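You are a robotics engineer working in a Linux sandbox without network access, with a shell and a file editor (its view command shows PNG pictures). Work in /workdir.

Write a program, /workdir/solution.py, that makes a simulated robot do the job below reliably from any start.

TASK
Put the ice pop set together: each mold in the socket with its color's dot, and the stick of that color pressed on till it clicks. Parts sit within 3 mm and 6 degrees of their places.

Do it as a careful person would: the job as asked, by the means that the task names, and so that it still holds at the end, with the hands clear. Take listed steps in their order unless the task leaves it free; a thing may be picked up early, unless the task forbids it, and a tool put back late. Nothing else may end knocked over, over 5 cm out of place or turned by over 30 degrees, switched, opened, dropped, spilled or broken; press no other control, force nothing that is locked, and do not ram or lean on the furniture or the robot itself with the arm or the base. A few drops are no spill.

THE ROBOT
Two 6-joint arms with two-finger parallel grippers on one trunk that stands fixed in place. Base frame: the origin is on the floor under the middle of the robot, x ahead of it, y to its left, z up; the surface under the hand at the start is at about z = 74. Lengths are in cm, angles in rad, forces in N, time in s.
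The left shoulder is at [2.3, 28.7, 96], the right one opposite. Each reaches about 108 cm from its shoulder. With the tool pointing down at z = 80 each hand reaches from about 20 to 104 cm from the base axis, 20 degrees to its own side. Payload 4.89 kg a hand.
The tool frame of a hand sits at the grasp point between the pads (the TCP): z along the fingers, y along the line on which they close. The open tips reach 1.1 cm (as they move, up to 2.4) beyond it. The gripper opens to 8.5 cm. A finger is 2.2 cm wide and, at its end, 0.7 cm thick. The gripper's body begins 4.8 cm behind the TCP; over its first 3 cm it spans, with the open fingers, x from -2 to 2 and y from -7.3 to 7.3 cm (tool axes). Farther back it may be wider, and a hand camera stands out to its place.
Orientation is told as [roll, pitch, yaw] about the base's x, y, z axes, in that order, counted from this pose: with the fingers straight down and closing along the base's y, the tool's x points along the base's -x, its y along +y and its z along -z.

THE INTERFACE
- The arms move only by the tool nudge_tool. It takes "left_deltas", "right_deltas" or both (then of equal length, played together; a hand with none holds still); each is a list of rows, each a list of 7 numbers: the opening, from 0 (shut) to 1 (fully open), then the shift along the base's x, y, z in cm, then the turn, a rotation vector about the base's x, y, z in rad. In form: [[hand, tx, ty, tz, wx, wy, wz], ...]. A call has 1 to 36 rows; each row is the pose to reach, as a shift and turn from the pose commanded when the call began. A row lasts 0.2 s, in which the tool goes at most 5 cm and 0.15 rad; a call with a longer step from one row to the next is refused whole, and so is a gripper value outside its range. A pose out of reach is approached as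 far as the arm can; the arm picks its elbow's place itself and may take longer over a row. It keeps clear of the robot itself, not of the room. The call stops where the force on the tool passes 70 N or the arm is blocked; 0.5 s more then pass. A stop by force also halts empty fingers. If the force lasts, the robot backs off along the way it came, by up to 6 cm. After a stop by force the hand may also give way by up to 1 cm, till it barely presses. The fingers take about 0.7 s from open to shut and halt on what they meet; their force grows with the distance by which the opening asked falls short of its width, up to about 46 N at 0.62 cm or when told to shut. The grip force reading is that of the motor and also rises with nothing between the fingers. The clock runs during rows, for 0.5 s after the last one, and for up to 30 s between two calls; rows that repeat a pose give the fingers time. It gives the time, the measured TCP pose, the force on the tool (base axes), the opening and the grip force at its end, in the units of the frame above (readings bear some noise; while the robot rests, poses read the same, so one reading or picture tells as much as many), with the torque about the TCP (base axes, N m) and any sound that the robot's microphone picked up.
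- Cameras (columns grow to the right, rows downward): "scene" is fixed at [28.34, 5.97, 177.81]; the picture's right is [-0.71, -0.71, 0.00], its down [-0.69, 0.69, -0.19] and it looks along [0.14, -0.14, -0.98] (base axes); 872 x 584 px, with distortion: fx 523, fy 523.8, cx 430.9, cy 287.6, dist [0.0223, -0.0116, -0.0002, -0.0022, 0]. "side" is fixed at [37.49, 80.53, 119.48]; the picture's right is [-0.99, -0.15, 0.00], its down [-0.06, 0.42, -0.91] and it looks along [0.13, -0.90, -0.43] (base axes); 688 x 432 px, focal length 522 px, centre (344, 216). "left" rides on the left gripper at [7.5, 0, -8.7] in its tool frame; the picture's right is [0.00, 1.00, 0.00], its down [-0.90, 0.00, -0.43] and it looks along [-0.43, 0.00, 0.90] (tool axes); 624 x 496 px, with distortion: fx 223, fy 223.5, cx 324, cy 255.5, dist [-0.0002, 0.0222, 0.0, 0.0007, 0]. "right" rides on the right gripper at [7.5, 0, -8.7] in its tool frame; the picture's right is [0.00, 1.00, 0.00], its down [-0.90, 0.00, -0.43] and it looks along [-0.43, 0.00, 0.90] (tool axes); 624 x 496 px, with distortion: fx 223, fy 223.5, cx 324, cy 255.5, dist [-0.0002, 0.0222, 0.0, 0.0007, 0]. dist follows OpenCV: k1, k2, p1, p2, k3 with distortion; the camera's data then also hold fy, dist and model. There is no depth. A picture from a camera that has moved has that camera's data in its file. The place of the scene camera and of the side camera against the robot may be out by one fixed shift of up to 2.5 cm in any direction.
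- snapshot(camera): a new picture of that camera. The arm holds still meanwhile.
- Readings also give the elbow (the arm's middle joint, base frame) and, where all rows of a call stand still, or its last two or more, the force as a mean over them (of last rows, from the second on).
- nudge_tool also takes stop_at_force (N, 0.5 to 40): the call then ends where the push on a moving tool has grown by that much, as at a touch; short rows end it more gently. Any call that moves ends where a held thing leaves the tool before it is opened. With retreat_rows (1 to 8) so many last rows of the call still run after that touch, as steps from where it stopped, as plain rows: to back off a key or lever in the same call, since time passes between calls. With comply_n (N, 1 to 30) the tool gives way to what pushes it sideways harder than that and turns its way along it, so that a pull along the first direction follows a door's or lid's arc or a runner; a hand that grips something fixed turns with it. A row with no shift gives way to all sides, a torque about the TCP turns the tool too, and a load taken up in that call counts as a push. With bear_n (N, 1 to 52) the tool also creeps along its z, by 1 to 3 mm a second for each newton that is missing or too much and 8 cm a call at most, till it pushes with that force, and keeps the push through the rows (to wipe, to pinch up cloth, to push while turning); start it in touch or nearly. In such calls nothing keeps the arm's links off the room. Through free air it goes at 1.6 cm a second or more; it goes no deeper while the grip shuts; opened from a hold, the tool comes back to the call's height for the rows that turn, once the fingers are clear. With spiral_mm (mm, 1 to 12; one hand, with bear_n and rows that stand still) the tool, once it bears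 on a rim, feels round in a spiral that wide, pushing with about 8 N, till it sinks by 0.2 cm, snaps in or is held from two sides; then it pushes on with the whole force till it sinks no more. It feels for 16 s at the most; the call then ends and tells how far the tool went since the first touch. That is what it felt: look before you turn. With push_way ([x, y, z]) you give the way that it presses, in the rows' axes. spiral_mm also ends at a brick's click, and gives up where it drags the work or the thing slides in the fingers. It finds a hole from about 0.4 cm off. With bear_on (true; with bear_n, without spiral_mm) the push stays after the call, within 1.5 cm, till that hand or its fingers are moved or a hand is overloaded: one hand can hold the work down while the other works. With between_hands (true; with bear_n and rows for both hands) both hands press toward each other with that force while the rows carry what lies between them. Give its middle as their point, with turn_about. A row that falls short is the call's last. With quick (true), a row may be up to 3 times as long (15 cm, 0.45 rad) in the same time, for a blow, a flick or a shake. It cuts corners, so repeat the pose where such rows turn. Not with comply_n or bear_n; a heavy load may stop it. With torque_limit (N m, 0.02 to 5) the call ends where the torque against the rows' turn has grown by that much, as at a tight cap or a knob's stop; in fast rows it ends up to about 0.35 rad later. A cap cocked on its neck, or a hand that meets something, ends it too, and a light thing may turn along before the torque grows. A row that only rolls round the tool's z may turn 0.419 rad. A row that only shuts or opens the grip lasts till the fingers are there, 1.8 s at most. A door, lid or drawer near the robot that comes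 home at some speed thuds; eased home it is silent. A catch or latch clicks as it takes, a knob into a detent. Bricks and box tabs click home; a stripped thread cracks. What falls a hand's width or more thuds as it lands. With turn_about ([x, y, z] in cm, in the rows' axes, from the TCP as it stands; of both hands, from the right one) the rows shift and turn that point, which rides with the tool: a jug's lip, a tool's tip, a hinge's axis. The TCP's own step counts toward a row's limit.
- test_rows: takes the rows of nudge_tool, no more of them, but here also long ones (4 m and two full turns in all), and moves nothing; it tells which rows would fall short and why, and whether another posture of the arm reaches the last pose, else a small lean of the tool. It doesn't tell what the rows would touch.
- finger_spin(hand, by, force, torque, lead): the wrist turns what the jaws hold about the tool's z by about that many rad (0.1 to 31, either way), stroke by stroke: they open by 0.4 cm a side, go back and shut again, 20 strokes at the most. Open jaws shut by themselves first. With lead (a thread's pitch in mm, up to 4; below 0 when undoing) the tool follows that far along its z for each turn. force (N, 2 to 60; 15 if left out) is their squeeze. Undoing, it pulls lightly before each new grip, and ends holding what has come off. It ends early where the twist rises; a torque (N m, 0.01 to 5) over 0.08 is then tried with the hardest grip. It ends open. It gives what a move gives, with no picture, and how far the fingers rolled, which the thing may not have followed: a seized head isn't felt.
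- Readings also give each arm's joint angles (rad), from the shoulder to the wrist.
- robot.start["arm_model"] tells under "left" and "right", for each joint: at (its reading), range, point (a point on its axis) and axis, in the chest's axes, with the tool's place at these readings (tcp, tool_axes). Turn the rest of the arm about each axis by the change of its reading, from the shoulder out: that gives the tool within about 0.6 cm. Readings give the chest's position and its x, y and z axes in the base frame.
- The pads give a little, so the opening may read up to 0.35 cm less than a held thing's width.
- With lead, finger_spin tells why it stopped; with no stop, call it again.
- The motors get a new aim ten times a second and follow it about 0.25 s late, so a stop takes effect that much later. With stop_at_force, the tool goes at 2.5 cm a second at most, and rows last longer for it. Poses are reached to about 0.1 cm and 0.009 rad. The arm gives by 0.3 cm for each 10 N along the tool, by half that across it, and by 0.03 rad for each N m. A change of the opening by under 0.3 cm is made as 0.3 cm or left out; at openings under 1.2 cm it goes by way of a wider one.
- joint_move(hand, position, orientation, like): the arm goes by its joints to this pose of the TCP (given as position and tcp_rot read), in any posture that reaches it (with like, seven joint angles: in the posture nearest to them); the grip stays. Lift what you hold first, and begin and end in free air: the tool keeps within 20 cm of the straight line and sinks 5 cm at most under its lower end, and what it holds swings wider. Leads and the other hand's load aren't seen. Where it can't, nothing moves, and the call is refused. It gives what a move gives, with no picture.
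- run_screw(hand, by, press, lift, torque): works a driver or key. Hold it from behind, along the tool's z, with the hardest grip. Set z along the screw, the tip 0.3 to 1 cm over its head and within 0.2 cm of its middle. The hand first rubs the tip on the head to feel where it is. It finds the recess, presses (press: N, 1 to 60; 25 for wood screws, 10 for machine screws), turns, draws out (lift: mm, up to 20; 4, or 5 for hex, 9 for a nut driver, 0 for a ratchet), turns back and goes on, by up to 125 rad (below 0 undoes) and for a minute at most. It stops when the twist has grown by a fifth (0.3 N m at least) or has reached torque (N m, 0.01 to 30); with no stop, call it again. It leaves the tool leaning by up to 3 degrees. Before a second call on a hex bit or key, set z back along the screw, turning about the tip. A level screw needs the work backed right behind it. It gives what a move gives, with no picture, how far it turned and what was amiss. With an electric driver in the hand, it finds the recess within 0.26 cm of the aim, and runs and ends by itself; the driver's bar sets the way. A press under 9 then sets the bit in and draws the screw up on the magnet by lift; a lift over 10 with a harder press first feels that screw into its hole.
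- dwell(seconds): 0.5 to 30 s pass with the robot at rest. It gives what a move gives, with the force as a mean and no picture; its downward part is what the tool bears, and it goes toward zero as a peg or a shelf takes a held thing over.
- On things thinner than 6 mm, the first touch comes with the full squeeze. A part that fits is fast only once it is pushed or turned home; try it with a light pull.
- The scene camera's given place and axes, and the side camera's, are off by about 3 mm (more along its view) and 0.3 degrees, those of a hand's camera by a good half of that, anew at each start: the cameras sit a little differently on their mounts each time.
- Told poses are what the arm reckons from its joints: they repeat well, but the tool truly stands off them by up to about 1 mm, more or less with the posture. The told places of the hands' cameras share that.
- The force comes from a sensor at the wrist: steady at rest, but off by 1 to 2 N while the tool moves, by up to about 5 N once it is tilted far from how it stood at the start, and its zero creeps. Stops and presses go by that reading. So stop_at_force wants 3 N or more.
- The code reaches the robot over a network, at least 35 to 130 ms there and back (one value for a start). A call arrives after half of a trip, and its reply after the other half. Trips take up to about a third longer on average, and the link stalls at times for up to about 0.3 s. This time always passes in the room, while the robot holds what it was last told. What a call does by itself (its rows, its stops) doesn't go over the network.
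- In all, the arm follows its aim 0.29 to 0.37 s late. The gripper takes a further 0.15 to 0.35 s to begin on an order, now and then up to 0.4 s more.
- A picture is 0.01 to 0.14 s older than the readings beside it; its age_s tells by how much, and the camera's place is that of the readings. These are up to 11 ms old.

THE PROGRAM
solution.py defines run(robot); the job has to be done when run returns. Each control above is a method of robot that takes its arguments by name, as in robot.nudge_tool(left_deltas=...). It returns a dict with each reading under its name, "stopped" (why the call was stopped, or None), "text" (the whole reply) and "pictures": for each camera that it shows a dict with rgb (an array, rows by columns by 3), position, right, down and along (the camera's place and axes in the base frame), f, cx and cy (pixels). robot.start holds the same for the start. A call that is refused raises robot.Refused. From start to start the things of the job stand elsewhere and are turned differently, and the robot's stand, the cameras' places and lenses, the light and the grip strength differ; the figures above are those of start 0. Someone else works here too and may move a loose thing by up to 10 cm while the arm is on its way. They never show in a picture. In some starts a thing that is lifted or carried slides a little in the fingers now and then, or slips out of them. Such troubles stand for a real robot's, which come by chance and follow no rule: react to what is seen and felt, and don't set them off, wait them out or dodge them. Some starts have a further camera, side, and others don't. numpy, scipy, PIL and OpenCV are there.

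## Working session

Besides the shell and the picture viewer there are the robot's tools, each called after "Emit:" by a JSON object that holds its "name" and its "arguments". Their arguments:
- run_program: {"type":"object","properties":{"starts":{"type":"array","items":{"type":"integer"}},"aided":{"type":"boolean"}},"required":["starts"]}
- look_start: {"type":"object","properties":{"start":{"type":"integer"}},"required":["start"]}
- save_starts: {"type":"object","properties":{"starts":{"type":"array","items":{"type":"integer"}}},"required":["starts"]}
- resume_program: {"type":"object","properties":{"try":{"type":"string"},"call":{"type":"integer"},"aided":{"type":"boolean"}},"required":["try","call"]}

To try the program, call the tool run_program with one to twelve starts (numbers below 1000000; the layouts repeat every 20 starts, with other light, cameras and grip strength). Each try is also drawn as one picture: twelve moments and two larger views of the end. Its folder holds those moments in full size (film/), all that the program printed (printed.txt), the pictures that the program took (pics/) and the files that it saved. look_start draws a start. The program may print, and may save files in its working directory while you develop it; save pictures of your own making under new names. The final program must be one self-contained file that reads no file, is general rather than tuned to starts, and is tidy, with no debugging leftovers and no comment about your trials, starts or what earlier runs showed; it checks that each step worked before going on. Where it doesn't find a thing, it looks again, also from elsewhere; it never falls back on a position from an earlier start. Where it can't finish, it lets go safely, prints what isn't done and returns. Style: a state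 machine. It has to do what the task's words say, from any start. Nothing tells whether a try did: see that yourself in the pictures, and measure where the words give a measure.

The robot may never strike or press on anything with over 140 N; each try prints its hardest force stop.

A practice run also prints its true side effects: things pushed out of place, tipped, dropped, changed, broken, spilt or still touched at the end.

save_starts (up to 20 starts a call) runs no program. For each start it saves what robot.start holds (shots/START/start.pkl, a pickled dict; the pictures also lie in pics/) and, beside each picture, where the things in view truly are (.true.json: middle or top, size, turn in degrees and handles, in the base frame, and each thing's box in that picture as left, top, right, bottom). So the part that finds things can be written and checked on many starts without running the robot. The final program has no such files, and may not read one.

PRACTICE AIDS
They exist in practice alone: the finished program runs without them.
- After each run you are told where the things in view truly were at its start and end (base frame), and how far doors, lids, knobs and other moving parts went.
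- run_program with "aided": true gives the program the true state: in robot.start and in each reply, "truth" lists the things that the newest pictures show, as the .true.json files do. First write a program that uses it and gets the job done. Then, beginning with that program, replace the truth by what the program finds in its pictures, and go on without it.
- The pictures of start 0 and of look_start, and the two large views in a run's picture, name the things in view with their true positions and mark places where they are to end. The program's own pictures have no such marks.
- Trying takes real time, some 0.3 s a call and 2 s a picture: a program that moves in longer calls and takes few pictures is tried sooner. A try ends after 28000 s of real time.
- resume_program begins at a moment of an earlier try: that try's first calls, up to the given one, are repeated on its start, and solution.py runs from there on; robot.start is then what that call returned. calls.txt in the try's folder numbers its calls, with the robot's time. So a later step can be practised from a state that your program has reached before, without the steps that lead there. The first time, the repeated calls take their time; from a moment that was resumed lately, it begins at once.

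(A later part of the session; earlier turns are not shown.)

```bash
    def notice(self, view, without):
        """Follows the things near the camera that are no longer where they were."""
        for thing in self.known((self.stand, self.leaflet, *without)):
            if thing.fitted or distance_between(thing.pose, view.camera) > 48:
                continue
            shown, bare, beside = self.evidence(thing, [view])[0].tally(thing.pose)
            if shown + bare > 150 and bare > 0.15 * (shown + bare):
                self.locate(thing, [view])
            elif thing is self.block and shown > 2000:
                self.refine(thing, [view], nearness_prior(thing.pose, 0.15, 0.01))

    # The stand

    def hiding(self, views, thing):
        pieces = [piece for other in self.known((thing, self.stand, self.leaflet)) for piece in other.shape.at(other.pose)]
        return [view.blind | view.covered(pieces, 2) for view in views]

    def move_stand(self, pose):
        if self.stand.pose is not None:
            for part in self.parts:
                if part.fitted:
                    part.pose = pose @ np.linalg.inv(self.stand.pose) @ part.pose
        self.stand.pose = pose

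    def track_stand(self, views):
        """Fits the stand anew near where it is believed to be; tells whether it is still there."""
        pose, met, visible, _ = track(stand_features, self.stand.pose, views, self.hiding(views, self.stand), (7, 4, 2.5))
        if met < 35 or met < 0.6 * visible:
            return False
        self.move_stand(pose)
        return True

    def stand_guesses(self, view):
        """Poses of the stand that would account for a pair of dots in the view."""
        dots = []
        for colour in COLOURS:
            for blob in view.blobs(view.masks[colour] & ~view.blind):
                point = view.ground(blob.mean(axis=0), TABLE + PLATE_TOP)
                area = len(blob) * (view.depth(point) / view.focus[0]) ** 2
                if 0.5 < area < 6 and self.on_the_table(point):
                    dots.append((colour, point))
        for (first, a), (second, b) in itertools.permutations(dots, 2):
            gap = np.linalg.norm(b - a) / SOCKET_PITCH
            apart = round(gap)
            if first == second or not 1 <= apart <= 3 or abs(gap - apart) > 0.12:
                continue
            axes = axes_of(Z, np.cross(Z, b - a))
            for slot in range(4 - apart):
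                if not self.slots or (self.slots[first], self.slots[second]) == (slot, slot + apart):
                    yield pose_of((a + b) / 2 - axes @ [slot_x(slot + apart / 2), DOT_Y, PLATE_TOP], axes)

    def dot_votes(self, pose, views):
        """For each colour and slot, the number of views that show that colour on that slot's dot."""
        dots = placed(pose, [[slot_x(slot), DOT_Y - 0.2, PLATE_TOP] for slot in range(4)])
        return np.array([sum(sample(view.masks[colour], view.project(dots), False).astype(int) for view in views)
                         for colour in COLOURS])

    def find_stand(self, views):
        poses = sorted((pose for view in views for pose in self.stand_guesses(view)),
                       key=lambda pose: -self.dot_votes(pose, views).max(axis=0).sum())
        distinct = []
        for pose in poses:
            if all(np.abs(pose - other).max() > 0.8 for other in distinct):
                distinct.append(pose)
        best, most = None, 50
        for pose in distinct[:10]:
            pose, met, visible, _ = track(stand_features, pose, views, [view.blind for view in views], (5, 2.5))
            if met > 0.5 * visible and 2 * met - visible > most:
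                best, most = pose, 2 * met - visible
        if best is not None:
            self.move_stand(best)
        return best is not None

    def read_dots(self, views):
        """Learns which socket has which colour's dot; tells whether all four were plain to see."""
        votes = self.dot_votes(self.stand.pose, views)
        order = max(itertools.permutations(range(4)), key=lambda order: votes[range(4), order].sum())
        if votes[range(4), order].min() > 0:
            self.slots = dict(zip(COLOURS, order))
        return bool(self.slots)

    # The leaflet and the walls

    def find_leaflet(self, views):
        """Searches the back of the table for the leaflet's light, leaning rectangle."""
        points, inward, _ = leaflet_outline()
        x, y = (grid.ravel() for grid in np.meshgrid(np.arange(62, 102, 1.0), np.arange(-40, 45, 1.5)))
        origins = np.c_[x, y, np.full(len(x), TABLE)]
        images = [np.where(view.blind, np.nan, np.log(cv2.blur(view.light, (3, 3)) + 0.03)) for view in views]
        scored = []
        for yaw in np.radians(np.arange(-24, 25, 3)):
            inside, outside = (origins[:, None] + (points + side * inward) @ turn(yaw * Z).T for side in (1.4, -1.0))
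            score = sum(np.nansum(np.clip(sample(image, view.project(inside), np.nan)
                                          - sample(image, view.project(outside), np.nan), -0.3, 0.3) - 0.08, axis=1)
                        for view, image in zip(views, images))
            scored.append((score.max(), on_table(*origins[score.argmax(), :2], yaw)))
        score, pose = max(scored, key=lambda item: item[0])
        if score > 6:
            self.leaflet.pose = track(leaflet_features, pose, views, self.hiding(views, self.leaflet), (7, 4))[0]

    def find_walls(self, views):
        """Finds where the grey table top gives way to the tinted walls behind it and to its right."""
        def first_wall(lines):
            pixels = [view.project(lines) for view in views]
            wall = sum(sample(view.wall, p, False).sum(axis=1) for view, p in zip(views, pixels))
            seen = sum(sample(view.plain, p, False).sum(axis=1) for view, p in zip(views, pixels))
            share = np.where(seen > 5, wall / np.maximum(seen, 1) - 0.4, 0)
            beyond = np.cumsum(share[::-1])[::-1]
            return beyond.argmax() if beyond.max() > 2 else None

        xs, ys = np.arange(90.0, 135), np.arange(-45.0, -100, -1)
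        back = first_wall(np.array([[[x, y, TABLE] for y in np.arange(-50, 60, 2)] for x in xs]))
        right = first_wall(np.array([[[x, y, TABLE] for x in np.arange(40, 90, 2)] for y in ys]))
        if back is not None:
            self.back_wall = xs[back] - 1
        if right is not None:
            self.right_wall = ys[right] + 1
EOF
cat > src/e_plan.py <<'EOF'


# ---------------------------------------------------------------------------------- planning

CLEAR_HEIGHT = TABLE + 16.5
HOVER_HEIGHT = TABLE + 22


class Use(enum.Enum):
    """What a grip is good for; the value is its cost."""
    FIT = 0
    HAND_OVER = 1
    SET_ASIDE = 4


@dataclass(frozen=True)
class Grip:
    """A way to hold a part: a point on its axis lies bite behind the finger tips."""
    use: Use
    along: float
    bite: float
    width: float
    squeeze: float
    roll: float = 0.0
    cost: float = 0.0


TOP_GRIP = {MOLD: Grip(Use.FIT, MOLD_HEIGHT, 2.2, 4.1, 3.6), STICK: Grip(Use.FIT, 0.35, -0.3, 1.2, 0)}
SIDE_GRIPS = {
    MOLD: [Grip(Use.HAND_OVER, 2.3, 1.0, 3.2, 2.6), Grip(Use.HAND_OVER, 1.4, 1.0, 3.2, 2.6, cost=0.3),
           Grip(Use.SET_ASIDE, 4.5, 1.0, 3.5, 2.9), Grip(Use.SET_ASIDE, 7.0, 1.0, 3.9, 3.3, cost=0.3)],
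    STICK: [Grip(Use.HAND_OVER, along, bite, width, 0, roll, cost + extra)
            for along, bite, cost in ((-3.2, 1.1, 0), (-4.3, 1.1, 0.3), (-2.4, 0.7, 0.4))
            for width, roll, extra in ((0.4, 0, 0), (1.1, np.pi / 2, 0.4))]
    + [Grip(Use.SET_ASIDE, along, bite, width, 0, roll, cost)
       for along, bite, cost in ((2.5, 0.9, 0), (3.5, 0.5, 0.3)) for width, roll in ((1.2, 0), (2.1, np.pi / 2))]}
RESTS = {MOLD: ((0, 0), (87, 0), (87, 180)), STICK: ((106, 0), (106, 180), (112, 90), (112, -90))}


@dataclass
class Grasp:
    hand: Hand
    grip: Grip
    use: Use
    tool: np.ndarray
    part_in_tool: np.ndarray
    opening: float


def grip_pose(grip, z, y):
    """The tool's pose in the part's frame."""
    axes = axes_of(z, y)
    return pose_of(grip.along * Z - (tip_reach(grip.width) - grip.bite) * axes[:, 2], axes)


def top_grips(shape):
    count = 24 if shape.round_about_z else 2
    return [grip_pose(TOP_GRIP[shape], -Z, turn(2 * np.pi * k / count * Z) @ Y) for k in range(count)]


def squared_up(part, part_in_tool):
    """A round part is taken to be turned so that its y axis lies along the tool's."""
    if not part.shape.round_about_z:
        return part_in_tool
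    return pose_of(part_in_tool[:3, 3], axes_of(part_in_tool[:3, 2], Y))


def tilt_of(tool):
    return angle_between(tool[:3, 2], -Z)


def hover_for(tool):
    return backed(tool, max(7.0, (HOVER_HEIGHT - tool[2, 3]) / -tool[2, 2]))


def strain(hand, poses):
    """A cost for the arm's postures at these poses; infinite where one is out of reach."""
    margin = min(hand.arm.margin(pose) for pose in poses)
    return np.inf if margin < 0.08 else 3 * max(0.0, 0.5 - margin)


def effort(hand, pose):
    """A small cost for the way from where the hand is to the pose."""
    here, there = hand.arm.posture(hand.aim), hand.arm.posture(pose)
    twist = 0 if here is None or there is None else abs(here[5] - there[5])
    return 0.004 * distance_between(hand.aim, pose) + 0.06 * twist


def cheapest(options, extra_cost):
    """The option of least cost among (cost, option) pairs; extra_cost is asked only where it can matter."""
    best, least = None, np.inf
    for cost, option in sorted(options, key=lambda item: item[0]):
        if cost >= least:
            break
        cost += extra_cost(option)
        if cost < least:
            best, least = option, cost
    return best


class Planner:
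    """Chooses grasps, meeting places and routes that keep the hands clear of everything."""

    def __init__(self, world, hands):
        self.world, self.hands = world, hands

    def clearance(self, hand, tool, boxes, cloud):
        """The least distance of the hand and its arm from the cloud and the walls."""
        links = hand.arm.links(tool)
        tall = cloud[cloud[:, 2] > links[:, 2].min() - LINK_RADIUS - 3]
        gaps = [box_distance(boxes, tool, cloud), self.world.wall_distance(links) - LINK_RADIUS - 1,
                self.world.wall_distance(placed(tool, np.vstack(box_pieces(boxes)))) - 1]
        if len(tall):
            gaps.append(np.linalg.norm(tall[:, None] - links, axis=2).min() - LINK_RADIUS)
        return min(gaps)

    def crowding(self, hand, tool, boxes, cloud, wanted=1.0):
        """A cost for having less than the wanted clearance; infinite where something is touched."""
        if placed(tool, np.vstack(box_pieces(boxes)))[:, 2].min() < TABLE + 0.25:
            return np.inf
        gap = self.clearance(hand, tool, boxes, cloud)
        return np.inf if gap < 0.15 * wanted else 5 * max(0.0, 1 - gap / wanted) ** 2

    def raised(self, part, tool, part_in_tool):
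        """The tool's pose lifted until the part is above everything on the table."""
        return shifted(tool, (CLEAR_HEIGHT - part.shape.lowest(tool @ part_in_tool)) * Z)

    def fitting_pose(self, hand, part, part_in_tool):
        """The part's final pose, turned as suits this hand best, or None if the hand can't get there."""
        goal = self.world.goal(part)
        cloud = self.world.cloud((part, self.world.molds[part.colour]))
        boxes = gripper_boxes(TOP_GRIP[part.shape].width + 1.4)
        options = []
        for half_turn in (0, np.pi):
            for yaw in (0, 0.35, -0.35, 0.7, -0.7) if part.shape.round_about_z else (0,):
                pose = goal @ pose_of(np.zeros(3), turn((half_turn + yaw) * Z))
                tool = pose @ np.linalg.inv(part_in_tool)
                outboard = tool[:3, 0] @ (goal - self.world.stand.pose)[:3, 3] > 0
                cost = strain(hand, [tool, self.raised(part, tool, part_in_tool)]) + 2 * abs(yaw) + 0.5 * outboard
                options.append((cost + 2 * effort(hand, tool), (pose, tool)))
        best = cheapest(options, lambda option: self.crowding(hand, option[1], boxes, cloud, 0.6))
        return None if best is None else best[0]

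    def holds(self, part):
        """Yields (grip, tool pose, the part's pose in the tool once the pads have set it straight, cost)."""
        shape, down = part.shape, -part.pose[2, :3]
        for tool in top_grips(shape):
            yield TOP_GRIP[shape], part.pose @ tool, np.linalg.inv(tool), 0.0
        for grip in SIDE_GRIPS[shape]:
            if shape.round_about_z:
                level = np.arctan2(down[1], down[0])
                rolls = [(level + k * np.pi / 12, 0) for k in range(24)]
            else:
                rolls = itertools.product((grip.roll, grip.roll + np.pi), (0, 0.25, -0.25, 0.5, -0.5))
            for roll, skew in rolls:
                straight = turn(-skew * Z)
                y = turn((roll + skew) * Z) @ Y
                if abs(y @ down) > 0.65:
                    continue
                for lean in (0, 0.25, -0.25, 0.5, -0.5, 0.8, -0.8):
                    tool = grip_pose(grip, turn(lean * y) @ (down - y * (y @ down)), y)
                    slant = angle_between(tool[:3, 2], -Z)
                    if (1.3 if grip.use is Use.HAND_OVER else 0.7) < slant < 2.45:
                        cost = grip.cost + 4 * skew ** 2 + 0.3 * (tool[2, 0] < 0) + 2 * max(0.0, 1.55 - slant)
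                        yield grip, part.pose @ tool, np.linalg.inv(pose_of(np.zeros(3), straight) @ tool), cost

    def grasp(self, part, near=None):
        """The best way to take the part from where it is, or None; near asks for one like that grasp."""
        upright = np.linalg.inv(top_grips(part.shape)[0])
        can_fit = {hand: self.fitting_pose(hand, part, upright) is not None for hand in self.hands}
        if not any(can_fit.values()):
            return None
        options = []
        for grip, tool, part_in_tool, cost in self.holds(part):
            if tilt_of(tool) > 0.85:
                continue
            for hand in self.hands:
                use = grip.use if can_fit[hand if grip.use is Use.FIT else hand.other] else Use.SET_ASIDE
                if use is Use.SET_ASIDE and grip is TOP_GRIP[STICK]:
                    continue
                total = (cost + use.value + 3 * tilt_of(tool) ** 2 + strain(hand, [tool, hover_for(tool)])
                         + effort(hand, tool) + 0.01 * np.linalg.norm(tool[:3, 3] - hand.arm.base))
                if near is not None:
                    total += 0.6 * (hand is not near.hand or np.linalg.norm(step_between(near.tool, tool)[3:]) > 0.2)
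                for room, extra in ((1.9, 0), (1.1, 0.5)):
                    options.append((total + extra, Grasp(hand, grip, use, tool, squared_up(part, part_in_tool),
                                                         grip.width + room)))
        cloud, own = self.world.cloud((part,)), placed(part.pose, part.shape.surface)

        def crowding(grasp):
            if box_distance(gripper_boxes(grasp.opening), grasp.tool, own) < 0.2:
                return np.inf
            return self.crowding(grasp.hand, grasp.tool, gripper_boxes(grasp.opening, grasp.grip.width), cloud)

        return cheapest(options, crowding)

    def meeting(self, giver):
        """The giver's tool pose for a hand-over and the taker's grip in the part's frame, or None."""
        part, taker = giver.part, giver.other
        cloud = self.world.cloud((part,))
        giver_grip = np.linalg.inv(giver.part_in_tool)
        slant = angle_between(giver_grip[:3, 2], -Z)
        options = []
        for x, y, bearing, share, roll in itertools.product((52, 44, 60), (0, -10, 10), (0, 0.45, -0.45),
                                                            (0.5, 0.38, 0.62), (0, 0.5, -0.5)):
            up = turn(bearing * Z) @ (np.sin(share * slant) * taker.side * Y + np.cos(share * slant) * Z)
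            axes = axes_of(up, -Z) @ turn(roll * Z) @ axes_of(Z, giver_grip[:3, 2]).T
            pose = shifted(pose_of([x, y, CLEAR_HEIGHT + 3.5], axes), -axes @ part.shape.middle)
            tool = pose @ giver_grip
            cost = (strain(giver, [tool, backed(tool, 8)]) + 0.01 * abs(x - 52) + 0.01 * abs(y)
                    + 0.5 * abs(bearing) + 2 * abs(share - 0.5) + abs(roll))
            for grip in top_grips(part.shape)[::2 if part.shape.round_about_z else 1]:
                options.append((cost + 0.6 * (1 - (pose @ grip)[2, 0]), (tool, grip, pose @ grip)))
        giver_boxes = gripper_boxes(giver.width + 1.6)
        taker_boxes = gripper_boxes(TOP_GRIP[part.shape].width + 2)
        giver_points = surface_points(box_pieces(giver_boxes), 0.8)

        def crowding(option):
            tool, _, taker_tool = option
            cost = strain(taker, [taker_tool, backed(taker_tool, 14)])
            if cost == np.inf or box_distance(taker_boxes, taker_tool, placed(tool, giver_points)) < 0.3:
                return np.inf
            return (cost + self.crowding(giver, tool, giver_boxes, cloud, 4)
                    + self.crowding(taker, taker_tool, taker_boxes, cloud, 4))

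        best = cheapest(options, crowding)
        return None if best is None else best[:2]

    def free_spots(self, without):
        """(cost, x, y) for bare places on the table that both hands reach."""
        cloud = self.world.cloud(without)[::3, :2]
        for x, y in itertools.product(range(39, 76, 4), range(-26, 27, 4)):
            room = np.linalg.norm(cloud - (x, y), axis=1).min()
            reach = max(np.linalg.norm(hand.arm.base[:2] - (x, y)) for hand in self.hands)
            if room > 6.5:
                yield 0.6 * max(0.0, 12 - room) + 0.3 * max(0.0, reach - 76), x, y

    def parking_place(self, hand):
        """The tool's pose with which the held part rests on a free spot, or None."""
        part, here = hand.part, hand.pose[:3, 3]
        spots = sorted((cost + 0.02 * np.hypot(x - here[0], y - here[1]), x, y) for cost, x, y in self.free_spots((part,)))
        options = []
        for (cost, x, y), (tilt, roll), yaw in itertools.product(spots[:5], RESTS[part.shape], np.arange(12) * np.pi / 6):
            axes = turn(yaw * Z) @ turn(np.radians(tilt) * Y) @ turn(np.radians(roll) * Z)
            tool = hand.tool_for(part.shape.resting(x, y, axes))
            if tilt_of(tool) < 0.9:
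                options.append((cost + 3 * tilt_of(tool) ** 2 + effort(hand, tool)
                                + strain(hand, [tool, at_height(tool, HOVER_HEIGHT + 3)]), tool))
        cloud, boxes = self.world.cloud((part,)), gripper_boxes(hand.width + 1.6)
        return cheapest(options, lambda tool: self.crowding(hand, tool, boxes, cloud, 2))

    def route(self, hand, start, target):
        """Poses from start to target above the table, round the leaflet if need be, or None."""
        world, boxes = self.world, gripper_boxes(max(hand.width, hand.opening))
        cloud = world.cloud([thing for thing in world.known() if thing is not world.leaflet])
        if hand.part is not None:
            held = placed(hand.part_in_tool, hand.part.shape.vertices)
            boxes = np.r_[boxes, [[held.min(axis=0), held.max(axis=0)]]]
        wanted = min(2.0, *(self.clearance(hand, pose, boxes, cloud) - 0.3 for pose in (start, target)))
        for limit in (np.inf, 72, 62, 52):
            stops = [start, *(shifted(pose, (limit - pose[0, 3]) * X) for pose in (start, target) if pose[0, 3] > limit), target]
            legs = [hand.swing(a, b) for a, b in zip(stops, stops[1:])]
            if all(leg is not None for leg in legs):
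                poses = [pose for leg in legs for pose in leg]
                if all(hand.arm.margin(pose) > 0.02 and self.clearance(hand, pose, boxes, cloud) >= wanted for pose in poses):
                    return poses
        return None

    @staticmethod
    def separation(hand, poses, other_pose):
        """The least gap between the hand's arm at these poses and the other arm at its pose."""
        def balls(arm, pose):
            return np.r_[arm.links(pose), placed(pose, [[0, 0, -3], [0, 0, -11], [5, 0, -10]])]

        own = np.vstack([balls(hand.arm, pose) for pose in poses])
        return np.linalg.norm(own[:, None] - balls(hand.other.arm, other_pose), axis=2).min() - 2 * LINK_RADIUS

    def waiting_pose(self, hand, poses):
        """A pose for the hand that leaves room for the other one at these poses."""
        cloud, boxes = self.world.cloud((hand.part,)), gripper_boxes(FULL_OPENING)
        options = []
        for x, y in itertools.product((38, 48, 58, 68), (26, 33, 40, 47)):
            pose = pose_of([x, hand.side * y, HOVER_HEIGHT + 8], FINGERS_DOWN)
            gap = self.separation(hand.other, poses, pose)
            options.append((0.3 * max(0.0, 16 - gap) + effort(hand, pose) + strain(hand, [pose]), pose))
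        return cheapest(options, lambda pose: self.crowding(hand, pose, boxes, cloud, 4))
EOF
cat > src/f_job.py <<'EOF'


# ----------------------------------------------------------------------------- state machine

MOST_STEPS = 500
MOST_TRIES = 7
MOST_SEARCHES = 4
MOST_PUSH = 54


class State(enum.Enum):
    SURVEY = enum.auto()
    CALIBRATE = enum.auto()
    CHOOSE = enum.auto()
    APPROACH = enum.auto()
    PICK = enum.auto()
    HAND_OVER = enum.auto()
    SET_ASIDE = enum.auto()
    CARRY = enum.auto()
    INSERT = enum.auto()
    PRESS = enum.auto()
    RELEASE = enum.auto()
    RECOVER = enum.auto()
    INSPECT = enum.auto()
    DONE = enum.auto()


class Job:
    """The state machine: each state is a method that returns the next state."""

    def __init__(self, robot):
        self.robot = robot
        self.hands = []
        self.hands += [Hand(robot, name, self.hands) for name in ("left", "right")]
        self.world = World()
        self.planner = Planner(self.world, self.hands)
        self.survey_views = []
        self.searches = 0
        self.hand = self.part = self.grasp = self.view = self.goal = None
        self.looks = self.misses = 0

    def run(self):
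        state = State.SURVEY
        for _ in range(MOST_STEPS):
            if state is State.DONE:
                break
            try:
                state = getattr(self, state.name.lower())()
            except Trouble as trouble:
                print(f"{state.name.lower()}: {trouble}")
                state = State.RECOVER
        self.finish()

    # Looking and moving

    def look(self, hand):
        return View(self.robot.snapshot(camera=hand.name)["pictures"][hand.name], hand)

    def lifted(self, hand):
        """The hand's aim, raised until neither it nor its part can meet what stands on the table."""
        lowest = hand.aim[2, 3] - 2.5
        if hand.part is not None:
            lowest = min(lowest, hand.part.shape.lowest(hand.aim @ hand.part_in_tool))
        return shifted(hand.aim, max(0.0, CLEAR_HEIGHT - lowest) * Z)

    def rise(self, hand):
        target = self.lifted(hand)
        if distance_between(hand.aim, target) > 0.5:
            hand.follow(hand.line(target, 3.0))

    def travel(self, hand, target, opening=None, make_room=True):
        """Takes the hand over the table to the target, moving the other hand out of the way first."""
        self.rise(hand)
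        route = self.planner.route(hand, hand.aim, target)
        if route is None:
            raise Trouble(f"the {hand.name} hand has no clear way to its aim")
        if make_room and self.planner.separation(hand, route, hand.other.aim) < 6:
            self.stand_by(hand.other, route)
        if opening is not None:
            hand.opening = opening
        hand.follow(route)

    def stand_by(self, hand, poses):
        target = self.planner.waiting_pose(hand, poses)
        if target is None:
            raise Trouble(f"the {hand.name} hand has no place to wait")
        self.travel(hand, target, make_room=False)

    def overview(self, hands):
        """Pictures of the table from high up; each further search looks from other places."""
        places = [((50, 24, 0.0), (62, 22, 0.6)), ((44, 8, 0.0), (66, 30, 0.25)),
                  ((40, 32, 0.0), (70, 6, 0.2))][self.searches % 3]
        views = []
        for hand in hands:
            for x, y, pitch in places:
                pose = pose_of([x, hand.side * y, TABLE + 35], turn(-pitch * Y) @ FINGERS_DOWN)
                self.travel(hand, pose, FULL_OPENING if hand.part is None else None)
                views.append(self.look(hand))
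        return views

    def sight_part(self, hand, views):
        """Measures how the part sits in the hand, however far it has slid."""
        part, evidence = hand.part, self.world.evidence(hand.part, views)
        expected = hand.part_pose()
        tool = np.linalg.inv(hand.pose)

        def prior(pose):
            step = step_between(hand.part_in_tool, tool @ pose)
            return np.r_[step / [0.3, 0.1, 0.15, 0.02, 0.05, 0.02], step[[1, 3, 5]] / [0.1, 0.02, 0.02]]

        best, least = None, FAIR_FIT
        for pitch, drop in ((0, 0), (0.25, 0), (-0.25, 0), (0, 1.0), (0.55, 0), (-0.55, 0)):
            start = hand.pose @ nudged(np.eye(4), np.r_[0, 0, drop, 0, pitch, 0]) @ tool @ expected
            pose = fit_outline(evidence, start, prior)
            error = misfit(evidence, pose)
            if error < least:
                best, least = pose, error
            if least < GOOD_FIT / 4:
                break
        if best is None:
            raise Trouble(f"the {part.name} can't be made out in the {hand.name} hand")
        part.pose = best
        hand.hold(part, squared_up(part, tool @ best))

    def sight_stand(self, hand, view):
        """Measures the stand, and searches for it if it has been moved."""
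        world = self.world
        if world.track_stand([view]) or world.find_stand([view]):
            return
        self.rise(hand)
        for self.searches in range(3):
            if world.find_stand(self.overview([hand.other] if self.searches < 2 else self.hands)):
                self.searches = 0
                raise Trouble("the stand has been moved")
        raise Trouble("the stand can't be found")

    def sight_mold(self, mold, view):
        """Measures a mold in its socket; tells whether it sits there."""
        seat = self.world.goal(mold)
        mold.pose = seat
        found = self.world.refine(mold, [view], nearness_prior(seat, np.array(0.06), 0.03))
        return found and distance_between(mold.pose, seat) < 0.3 and angle_between(mold.pose[:3, 2], Z) < 0.1

    def sight_pop(self, colour, view):
        """Tells whether the view shows this colour's mold in its socket with the stick on it."""
        mold, stick = self.world.molds[colour], self.world.sticks[colour]
        goal = self.world.goal(mold) @ pose_of(MOLD_HEIGHT * Z)
        pop = Thing(colour + " pop", POP, colour, goal)
        found = self.world.refine(pop, [view], nearness_prior(goal, 0.1, 0.02), (mold, stick))
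        return found and distance_between(pop.pose, goal) < 0.35

    # States

    def survey(self):
        """Finds everything whose place is not known."""
        world = self.world
        views = self.overview(self.hands)
        self.searches += 1
        if not world.slots:
            self.survey_views += views
            world.find_walls(self.survey_views)
            world.find_leaflet(self.survey_views)
        if (world.stand.pose is None or not world.track_stand(views)) and not world.find_stand(views):
            return State.SURVEY if self.searches < MOST_SEARCHES else State.DONE
        for thing in (world.block, *world.parts):
            if not thing.fitted:
                world.locate(thing, views)
        return State.CHOOSE if world.slots else State.CALIBRATE

    def calibrate(self):
        """Looks at the stand with each hand from several sides, to learn where its camera sits."""
        world, seen = self.world, []
        for hand in self.hands:
            views, bearing = [], -0.5 * hand.side
            for yaw, height in ((-1.5, 19), (0, 32), (0, 19), (1.5, 19)):
                axes = turn((bearing + yaw) * Z) @ FINGERS_DOWN
                pose = pose_of(world.stand.pose[:3, 3] - 5 * axes[:, 0] + height * Z, axes)
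                boxes = gripper_boxes(FULL_OPENING)
                if strain(hand, [pose]) + self.planner.crowding(hand, pose, boxes, world.cloud(), 4) < 3:
                    self.travel(hand, pose)
                    views.append(self.look(hand))
            if len(views) > 1:
                pose, met, visible, change = track(stand_features, world.stand.pose, views,
                                                   world.hiding(views, world.stand), (7, 4, 2.5), calibrate=True)
                if met > 0.7 * visible:
                    hand.mount = hand.mount @ change
                    world.move_stand(pose)
                    seen += views
        if world.read_dots(seen or self.survey_views):
            return State.CHOOSE
        return State.SURVEY if self.searches < MOST_SEARCHES else State.DONE

    def choose(self):
        """Picks the next part: the molds first, then the sticks whose molds are in."""
        world = self.world
        wanted = [part for part in world.parts if not part.fitted and part.tries < MOST_TRIES]
        if any(thing.pose is None for thing in (world.block, *wanted)) and self.searches < MOST_SEARCHES:
            return State.SURVEY
        for part in wanted:
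            if part.pose is not None and (part.shape is MOLD or world.molds[part.colour].fitted):
                self.grasp = self.planner.grasp(part)
                if self.grasp is not None:
                    self.part, self.looks = part, 0
                    part.tries += 1
                    return State.APPROACH
        return State.INSPECT

    def approach(self):
        """Hovers over the part, looks at it and at what is near it, and settles the grasp."""
        part, before = self.part, self.grasp
        self.hand = before.hand
        self.travel(self.hand, hover_for(before.tool), before.opening)
        self.view = self.look(self.hand)
        self.looks += 1
        if not self.world.locate(part, [self.view]):
            self.searches = 0
            raise Trouble(f"the {part.name} is not where it was")
        self.world.notice(self.view, (part,))
        self.grasp = self.planner.grasp(part, before)
        if self.grasp is None or self.looks > 4:
            raise Trouble(f"there is no clear grasp on the {part.name}")
        step = step_between(before.tool, self.grasp.tool)
        alike = self.grasp.hand is self.hand and np.linalg.norm(step[:3]) < 3 and np.linalg.norm(step[3:]) < 0.6
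        return State.PICK if alike else State.APPROACH

    def pick(self):
        """Looks once more from close by, takes the part and lifts it."""
        hand, part, before = self.hand, self.part, self.grasp
        hand.opening = before.opening
        hand.follow([hover_for(before.tool)][:0] + hand.line(backed(before.tool, 6), 3.0))
        view = self.look(hand)
        if not self.world.refine(part, [self.view, view]):
            return State.APPROACH
        self.world.notice(view, (part,))
        self.grasp = grasp = self.planner.grasp(part, before)
        if grasp is None:
            raise Trouble(f"there is no clear grasp on the {part.name}")
        if grasp.hand is not hand or np.linalg.norm(step_between(before.tool, grasp.tool)[3:]) > 0.3:
            return State.APPROACH
        hand.opening = grasp.opening
        hand.slide(backed(grasp.tool, 4.5))
        self.close_on(hand, grasp.tool, grasp.grip)
        hand.hold(part, grasp.part_in_tool)
        hand.slide(shifted(hand.aim, 2 * Z), 1.0)
        self.rise(hand)
        self.misses = 0
        return {Use.FIT: State.CARRY, Use.HAND_OVER: State.HAND_OVER, Use.SET_ASIDE: State.SET_ASIDE}[grasp.use]

    def close_on(self, hand, tool, grip):
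        """Feels its way to the tool pose and shuts the fingers on the part."""
        if hand.feel(tool, 7) and distance_between(hand.pose, tool) > 0.5:
            raise Trouble(f"the {hand.name} hand touched something on its way to the {self.part.name}")
        opening = hand.opening
        hand.set_opening(grip.squeeze)
        if not hand.grips or hand.width > grip.width + 0.6:
            hand.set_opening(opening)
            raise Trouble(f"the {hand.name} hand did not get the {self.part.name}")

    def hand_over(self):
        """Passes the part to the other hand, which takes it by its upper end."""
        giver, taker, part = self.hand, self.hand.other, self.part
        top = TOP_GRIP[part.shape]
        meeting = self.planner.meeting(giver)
        if meeting is None:
            return State.SET_ASIDE
        tool, grip = meeting
        self.travel(giver, tool)
        self.travel(taker, backed(part.pose @ grip, 14), top.width + 2, make_room=False)
        for distance in (6.5, 4.8):
            taker.slide(backed(part.pose @ grip, distance))
            before = part.pose
            if part.shape.round_about_z:
                aside = before[:3, :3] @ grip[:3, 1]
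            self.sight_part(giver, [self.look(giver), self.look(taker)])
            if part.shape.round_about_z:
                grip = grip_pose(top, -Z, part.pose[:3, :3].T @ aside)
            step = step_between(before, part.pose)
            if np.linalg.norm(step[:3]) < 1 and angle_between(before[:3, 2], part.pose[:3, 2]) < 0.15:
                break
        taker.slide(backed(part.pose @ grip, 4.8))
        self.close_on(taker, part.pose @ grip, top)
        taker.hold(part, squared_up(part, np.linalg.inv(grip)))
        self.hand = taker
        giver.release(giver.width + 1.6)
        giver.slide(backed(giver.aim, 9))
        return State.CARRY

    def set_aside(self):
        """Lays the part on a free spot, from where either hand can take it."""
        hand, part = self.hand, self.hand.part
        self.sight_part(hand, [self.look(hand)])
        tool = self.planner.parking_place(hand)
        if tool is None:
            raise Trouble(f"there is no place to put the {part.name} down")
        self.put_down(hand, tool)
        return State.CHOOSE

    def put_down(self, hand, tool):
        self.travel(hand, self.planner.raised(hand.part, tool, hand.part_in_tool))
        hand.slide(shifted(tool, 2 * Z))
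        hand.feel(shifted(tool, -0.3 * Z), 4)
        hand.release(hand.width + 1.6)
        hand.slide(backed(hand.aim, 4))
        self.rise(hand)

    def carry(self):
        """Brings the part over its place and finds the stand from there."""
        hand, part = self.hand, self.part
        for _ in range(3):
            goal = self.planner.fitting_pose(hand, part, hand.part_in_tool)
            if goal is None:
                return State.SET_ASIDE
            self.travel(hand, self.planner.raised(part, hand.tool_for(goal), hand.part_in_tool))
            view = self.look(hand)
            before = self.world.stand.pose
            self.sight_stand(hand, view)
            self.sight_part(hand, [view])
            self.world.notice(view, (part,))
            if distance_between(before, self.world.stand.pose) < 2 and before[:3, 0] @ self.world.stand.pose[:3, 0] > 0.98:
                self.goal = goal
                return State.INSERT
        raise Trouble("the stand does not stay in its place")

    def aligned_goal(self):
        """The part's final pose by the newest measurements, turned as it was planned."""
        goal = self.world.goal(self.part)
        if self.part.shape.round_about_z:
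            return pose_of(goal[:3, 3], self.goal[:3, :3])
        return goal if goal[:3, 0] @ self.goal[:3, 0] > 0 else goal @ pose_of(np.zeros(3), turn(np.pi * Z))

    def insert(self):
        """Measures part and place from close by, then lowers the part until it seats."""
        hand, part, world = self.hand, self.part, self.world
        mold = world.molds[part.colour]
        mouth = SOCKET_TOP - PLATE_TOP if part is mold else BLADE_LENGTH
        goal = self.aligned_goal()
        aside = 0 if part is mold else -2.5 * hand.tool_for(goal)[:3, 0]
        hand.slide(hand.tool_for(shifted(goal, (mouth + (1.5 if part is mold else 5.0)) * Z + aside)))
        view = self.look(hand)
        self.sight_part(hand, [view])
        if not world.track_stand([view]) or distance_between(goal, world.goal(part)) > 1.5:
            return self.missed("the stand is not where it was")
        if part is not mold and not self.sight_mold(mold, view):
            mold.fitted = False
            raise Trouble(f"the {mold.name} no longer sits in its socket")

        goal = self.aligned_goal()
        rim = SOCKET_TOP - PLATE_TOP if part is mold else 0.6
        if part is not mold:
            hand.slide(hand.tool_for(shifted(goal, (mouth + 5.0) * Z)))
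            hand.slide(hand.tool_for(shifted(goal, (mouth + 0.8) * Z)))
            hand.feel(hand.tool_for(shifted(goal, (rim + 0.8) * Z)), 4)
        else:
            hand.slide(hand.tool_for(shifted(goal, (rim + 0.8) * Z)))
        touched = hand.feel(hand.tool_for(shifted(goal, -0.5 * Z)), 5)
        if not hand.grips:
            raise Trouble(f"the {part.name} slipped out of the {hand.name} hand")
        if self.misses >= 1 and abs(part.pose[2, 3] - goal[2, 3] - rim) < 0.3:
            hand.send([hand.aim] * 2, bear_n=9, spiral_mm=4)
            hand.aim = hand.pose
        if not touched or part.pose[2, 3] - goal[2, 3] > (0.5 if part is mold else 0.42):
            return self.missed(f"the {part.name} stopped {part.pose[2, 3] - goal[2, 3]:.2f} cm above its seat")
        return State.RELEASE if part is mold else State.PRESS

    def missed(self, reason):
        print(f"insert: {reason}")
        self.misses += 1
        if self.misses > 4:
            raise Trouble(f"the {self.part.name} does not go in")
        self.rise(self.hand)
        return State.CARRY

    def press(self):
        """Pushes the stick on, step by step, until it clicks."""
        hand = self.hand
        rest, idle = hand.aim, hand.force[2]
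        for _ in range(10):
            if hand.clicked or hand.force[2] - idle > MOST_PUSH:
                break
            stride = 0.45 if hand.force[2] - idle < MOST_PUSH - 14 else 0.25
            if hand.send(hand.line(shifted(hand.aim, -stride * Z), 0.25), loaded=True):
                break
        hand.send(hand.line(at_height(hand.aim, min(rest[2, 3], hand.pose[2, 3] + 0.15)), 0.6), loaded=True)
        if not hand.clicked:
            return self.missed(f"the {self.part.name} did not click")
        return State.RELEASE

    def release(self):
        """Lets go of the seated part and checks it from above."""
        hand, part, world = self.hand, self.part, self.world
        hand.clicked = False
        hand.release(TOP_GRIP[part.shape].width + 1.4)
        hand.aim = hand.pose
        hand.slide(shifted(hand.aim, 5 * Z), 2.0)
        hand.slide(shifted(at_height(hand.aim, HOVER_HEIGHT), -2 * hand.aim[:3, 0]))
        part.pose = world.goal(part)
        view = self.look(hand)
        self.sight_stand(hand, view)
        part.fitted = self.sight_mold(part, view) if part.shape is MOLD else self.sight_pop(part.colour, view)
        if not part.fitted:
            part.pose, self.searches = None, 0
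            raise Trouble(f"the {part.name} does not sit in its place")
        return State.CHOOSE

    def recover(self):
        """Frees both hands, and forgets the place of a part that was lost."""
        for hand in self.hands:
            hand.aim = hand.pose
            if hand.part is not None and not hand.grips:
                hand.part.pose, self.searches = None, 0
                hand.release(hand.width + 2)
        for hand in sorted(self.hands, key=lambda hand: hand.part is not None):
            if hand.part is None and distance_between(hand.pose, hand.other.pose) < 12:
                hand.slide(backed(hand.aim, 9))
            self.rise(hand)
        for hand in self.hands:
            if hand.part is not None:
                self.let_go(hand)
        return State.CHOOSE if self.world.slots else State.SURVEY

    def let_go(self, hand):
        """Puts the held part down on a free spot, as gently as the grip on it allows."""
        part, tool = hand.part, self.planner.parking_place(hand)
        if tool is None:
            _, x, y = min(self.planner.free_spots((part,)), default=(0, *hand.pose[:2, 3]))
            tool = pose_of([x, y, TABLE], FINGERS_DOWN)
            tool = shifted(tool, (TABLE - part.shape.lowest(tool @ hand.part_in_tool)) * Z)
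        self.put_down(hand, tool)
        part.pose, self.searches = None, 0

    def inspect(self):
        """Looks the set over; what turns out not to be in its place is taken up again."""
        return State.DONE

    def finish(self):
        """Takes the hands clear and says what is not done."""
        for hand in self.hands:
            try:
                if hand.part is not None:
                    self.let_go(hand)
                self.stand_by(hand, [at_height(on_table(52, 0, 0) @ pose_of(np.zeros(3), FINGERS_DOWN), HOVER_HEIGHT)])
            except Trouble as trouble:
                print(f"finish: {trouble}")
        missing = [part.name for part in self.world.parts if not part.fitted]
        print("Not done: " + ", ".join(missing) if missing else "The ice pop set is put together.")


def run(robot):
    Job(robot).run()
EOF
cat > dbg.py <<'EOF'


# ======== development only ========
import pickle as _pk, time as _time, traceback as _tb, os as _os
np.set_printoptions(precision=2, suppress=True, linewidth=200)
_S = {'truth': {}, 't': 0, 'n': 0}
class _Rec:
    def __init__(s, robot):
        s.r = robot; s.start = robot.start; s.Refused = robot.Refused
        s.f = open('rec.pkl', 'wb') if not getattr(robot, 'replay', 0) else None
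        s.keep('start', {}, robot.start)
    def keep(s, name, kw, r):
        for t in r.get('truth', []): _S['truth'][t['name'].replace('ice pop ', '')] = t
        _S['t'] = r.get('time_s', _S['t'])
        if r.get('heard'): print('      heard', r['heard'])
        if r.get('stopped') and 'as much as was asked' not in r['stopped']: print('      stopped', r['stopped'])
        if s.f:
            r = dict(r); r['pictures'] = {c: {**p, 'rgb': cv2.imencode('.png', p['rgb'], [16, 1])[1]} for c, p in r.get('pictures', {}).items()}
            _pk.dump((name, kw, r), s.f); s.f.flush()
    def __getattr__(s, name):
        def call(**kw):
            r = getattr(s.r, name)(**kw); _S['n'] += 1; s.keep(name, kw, r); return r
        return call
def _err(th):
    t = _S['truth'].get(th.name)
    if th.pose is None: return f'{th.name}: None'
    c = placed(th.pose, th.shape.middle); tilt = np.degrees(angle_between(th.pose[:3, 2], Z))
    s = f'{th.name}: {c} tilt {tilt:.0f}'
    if t: s += f" err {c - t['centre']} {tilt - t['tilt']:.1f}"
    return s
def _wrap(name):
    f = getattr(Job, name)
    def g(self):
        t0 = _time.process_time(); n0 = _S['n']
        try:
            r = f(self)
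        finally:
            h = self.hand
            x = ''
            if name == 'survey':
                x = ''.join('\n     ' + _err(t) for t in (self.world.stand, self.world.leaflet, self.world.block, *self.world.parts) if not t.fitted) + f'\n     walls {self.world.right_wall} {self.world.back_wall}'
            elif name == 'calibrate':
                x = ' '.join(f'{step_between(np.eye(4), h.mount) * [10, 10, 10, 1e3, 1e3, 1e3]}' for h in self.hands) + _err(self.world.stand) + str(self.world.slots)
            elif name in ('choose', 'approach') and self.grasp:
                g_ = self.grasp; x = f'{_err(self.part)} | {g_.hand.name} {g_.use.name} along {g_.grip.along} open {g_.opening:.1f} tilt {np.degrees(tilt_of(g_.tool)):.0f}'
            elif self.part is not None:
                x = f'{h.name} w {h.width} F {h.force} {_err(self.part)}'
                if h.part is not None: x += f' in-tool {h.part_in_tool[:3, 3]} {np.degrees(h.part_in_tool[:2, 2])}'
            print(f"[{_S['t']:.0f}s #{n0}-{_S['n']} cpu {_time.process_time() - t0:.1f}] {name} {x}")
        return r
    setattr(Job, name, g)
for _st in State:
    if _st is not State.DONE: _wrap(_st.name.lower())
def run(robot):
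    j = Job(_Rec(robot)); _S['job'] = j
    j.run()
    print('end', _S['t'], 'calls', _S['n'], 'cpu', _time.process_time())
EOF
cat > only_survey.py <<'EOF'
MOST_STEPS = 2
Job.finish = lambda self: None
EOF
./mk.sh dbg.py only_survey.py; python3 t1.py
```

```text
[-2.490e-01  7.700e-02  2.005e+00  2.000e-03 -0.000e+00  2.490e-01] [0.25, 0.075, 0.0, 2.005, 2.079, 1.571, 0.25] 0.8571827287505029
[ 0.501  0.425  2.093  0.    -0.    -1.698] [0.501, 0.424, 0.0, 2.093, 2.517, 1.571, 1.698] 0.7690476091387248
[-0.003 -0.02   2.297 -0.005 -0.923  1.576] [0.002, -0.019, 0.0, 2.297, 2.279, 0.648, 1.574] 0.4270097786870698
[ 0.183  0.267  2.3   -0.235  0.91  -1.869] [0.183, 0.267, 0.0, 2.302, 2.806, 0.663, 1.873] 0.4402596643052886
[-0.119  0.141  2.309 -0.153 -0.916  1.762] [0.119, 0.141, 0.0, 2.309, 2.604, 0.656, 1.763] 0.43392842056792236
[ 0.024  0.038  2.318 -0.031  0.932 -1.611] [0.024, 0.037, 0.0, 2.318, 2.386, 0.639, 1.611] 0.4183558985954223
```

Emit:
{"name": "run_program", "arguments": {"starts": [0,12], "aided": true}}

```text
start 0: the program ran to its end; ended at 37 s after 26 calls; force stops 0; side effects: none; picture: runs/006_start0/film.png
truly, at the start (base frame, cm): ice pop stand middle [58.2, -2.7, 75.8], turned 94.0 degrees; red ice pop mold middle [46.7, 38.3, 78.2], turned -54.0 degrees; yellow ice pop mold middle [48.7, 17.3, 78.2], turned 96.0 degrees; green ice pop mold middle [61.2, 16.2, 78.2], turned -44.0 degrees; blue ice pop mold middle [50.2, 26.1, 78.2], turned -10.0 degrees; yellow ice pop stick middle [42.9, -3.9, 76.6], turned 111.0 degrees; green ice pop stick middle [50.6, -40.3, 76.6], turned 82.0 degrees; red ice pop stick middle [66.7, -37.1, 76.6], turned -16.0 degrees; blue ice pop stick middle [48.6, -26.7, 76.6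], turned 106.0 degrees; drying block middle [58.0, -29.0, 77.0], turned -90.0 degrees; ice pop leaflet middle [87.7, -8.6, 87.3], turned -94.0 degrees
truly, at the end (base frame, cm): ice pop stand middle [58.2, -2.7, 75.8], turned 94.0 degrees; red ice pop mold middle [46.7, 38.3, 78.2], turned -54.0 degrees; yellow ice pop mold middle [48.7, 17.3, 78.2], turned 96.0 degrees; green ice pop mold middle [61.2, 16.2, 78.2], turned -44.0 degrees; blue ice pop mold middle [50.2, 26.1, 78.2], turned -10.0 degrees; yellow ice pop stick middle [42.9, -3.9, 76.6], turned 111.0 degrees; green ice pop stick middle [50.6, -40.3, 76.6], turned 82.0 degrees; red ice pop stick middle [66.7, -37.1, 76.6], turned -16.0 degrees; blue ice pop stick middle [48.6, -26.7, 76.6], turned 106.0 degrees; ice pop leaflet middle [87.7, -8.6, 87.3], turned -94.0 degrees; drying block middle [58.0, -29.0, 77.0], turned -90.0 degrees
[6s #0-8 cpu 4.2] survey 
     stand: [58.26 -2.7  75.73] tilt 0 err [ 0.06 -0.   -0.07] 0.0
     leaflet: [85.9  -8.42 87.35] tilt 0 err [-1.8   0.18  0.05] 0.0
     drying block: [ 58.16 -29.    77.02] tilt 1 err [ 0.16 -0.    0.02] 0.9
     red mold: [47.   38.34 78.25] tilt 0 err [0.3  0.04 0.05] 0.1
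     green mold: [61.63 16.27 78.33] tilt 0 err [0.43 0.07 0.13] 0.3
     yellow mold: [48.66 17.43 78.27] tilt 0 err [-0.04  0.13  0.07] 0.3
     blue mold: [50.49 26.22 78.27] tilt 0 err [0.29 0.12 0.07] 0.1
     red stick: [ 66.99 -37.15  76.48] tilt 106 err [ 0.29 -0.05 -0.12] 0.3
     green stick: [ 50.79 -40.39  76.54] tilt 107 err [ 0.19 -0.09 -0.06] 0.8
     yellow stick: [43.08 -3.79 76.45] tilt 105 err [ 0.18  0.11 -0.15] -1.2
     blue stick: [ 48.78 -26.6   76.49] tilt 107 err [ 0.18  0.1  -0.11] 1.3
     walls -73.0 inf
[36s #8-26 cpu 0.7] calibrate [-0.94 -0.43 -4.48  2.79 -2.35 -1.04] [-0.25  1.02 -1.36  2.94  4.36  2.49]stand: [58.19 -2.65 75.79] tilt 0 err [-0.01  0.05 -0.01] 0.0{'red': 1, 'green': 0, 'yellow': 3, 'blue': 2}
end 36.5 calls 26 cpu 5.472372518

start 12: the program ran to its end; ended at 42 s after 26 calls; force stops 0; side effects: none; picture: runs/006_start12/film.png
truly, at the start (base frame, cm): ice pop stand middle [70.1, -4.1, 75.8], turned -1.0 degrees; red ice pop mold middle [56.2, 13.9, 78.2], turned -79.0 degrees; yellow ice pop mold middle [77.0, 37.6, 78.2], turned 146.0 degrees; green ice pop mold middle [59.6, 27.2, 78.2], turned 96.0 degrees; blue ice pop mold middle [69.0, 16.4, 78.2], turned -170.0 degrees; yellow ice pop stick middle [55.4, -26.2, 76.5], turned 102.0 degrees; green ice pop stick middle [85.6, -14.8, 76.4], turned 114.0 degrees; red ice pop stick middle [68.7, -21.5, 79.9], turned -11.0 degrees; blue ice pop stick middle [85.2, -26.2, 76.6], turned 95.0 degrees; drying block middle [69.7, -33.7, 77.0], turned -89.0 degrees
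truly, at the end (base frame, cm): ice pop stand middle [70.1, -4.1, 75.8], turned -1.0 degrees; red ice pop mold middle [56.2, 13.9, 78.2], turned -79.0 degrees; yellow ice pop mold middle [77.0, 37.6, 78.2], turned 146.0 degrees; green ice pop mold middle [59.6, 27.2, 78.2], turned 96.0 degrees; blue ice pop mold middle [69.0, 16.4, 78.2], turned -170.0 degrees; yellow ice pop stick middle [55.4, -26.2, 76.5], turned 102.0 degrees; green ice pop stick middle [85.6, -14.8, 76.4], turned 114.0 degrees; red ice pop stick middle [68.7, -21.5, 79.9], turned -11.0 degrees; blue ice pop stick middle [85.2, -26.2, 76.6], turned 95.0 degrees; ice pop leaflet middle [98.4, 2.4, 87.3], turned -85.0 degrees; drying block middle [69.7, -33.7, 77.0], turned -89.0 degrees
[7s #0-8 cpu 6.6] survey 
     stand: [69.93 -3.92 76.08] tilt 0 err [-0.17  0.18  0.28] 0.0
     leaflet: [96.63  2.52 87.31] tilt 0
     drying block: [ 69.65 -33.38  77.31] tilt 1 err [-0.05  0.32  0.31] 1.3
     red mold: [55.96 13.92 78.92] tilt 1 err [-0.24  0.02  0.72] 0.7
     green mold: [59.49 27.17 78.4 ] tilt 2 err [-0.11 -0.03  0.2 ] 2.1
     yellow mold: [76.97 37.45 78.32] tilt 0 err [-0.03 -0.15  0.12] 0.2
     blue mold: [68.56 16.45 78.96] tilt 0 err [-0.44  0.05  0.76] 0.2
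     red stick: [ 68.46 -21.21  80.29] tilt 3 err [-0.24  0.29  0.39] -1.4
     green stick: [ 85.33 -14.49  76.97] tilt 92 err [-0.27  0.31  0.57] 0.4
     yellow stick: [ 55.19 -25.89  77.11] tilt 107 err [-0.21  0.31  0.61] 2.1
     blue stick: [ 84.93 -25.86  77.06] tilt 106 err [-0.27  0.34  0.46] -0.4
     walls -72.0 inf
[42s #8-26 cpu 0.7] calibrate [ 0.05  1.92 -1.27 -1.96  2.29  1.17] [ 0.07  0.23  0.27 -1.01 -3.92 -1.89]stand: [70.15 -3.95 75.8 ] tilt 0 err [0.05 0.15 0.  ] 0.0{'red': 1, 'green': 0, 'yellow': 3, 'blue': 2}
end 42.4 calls 26 cpu 7.776447084
```

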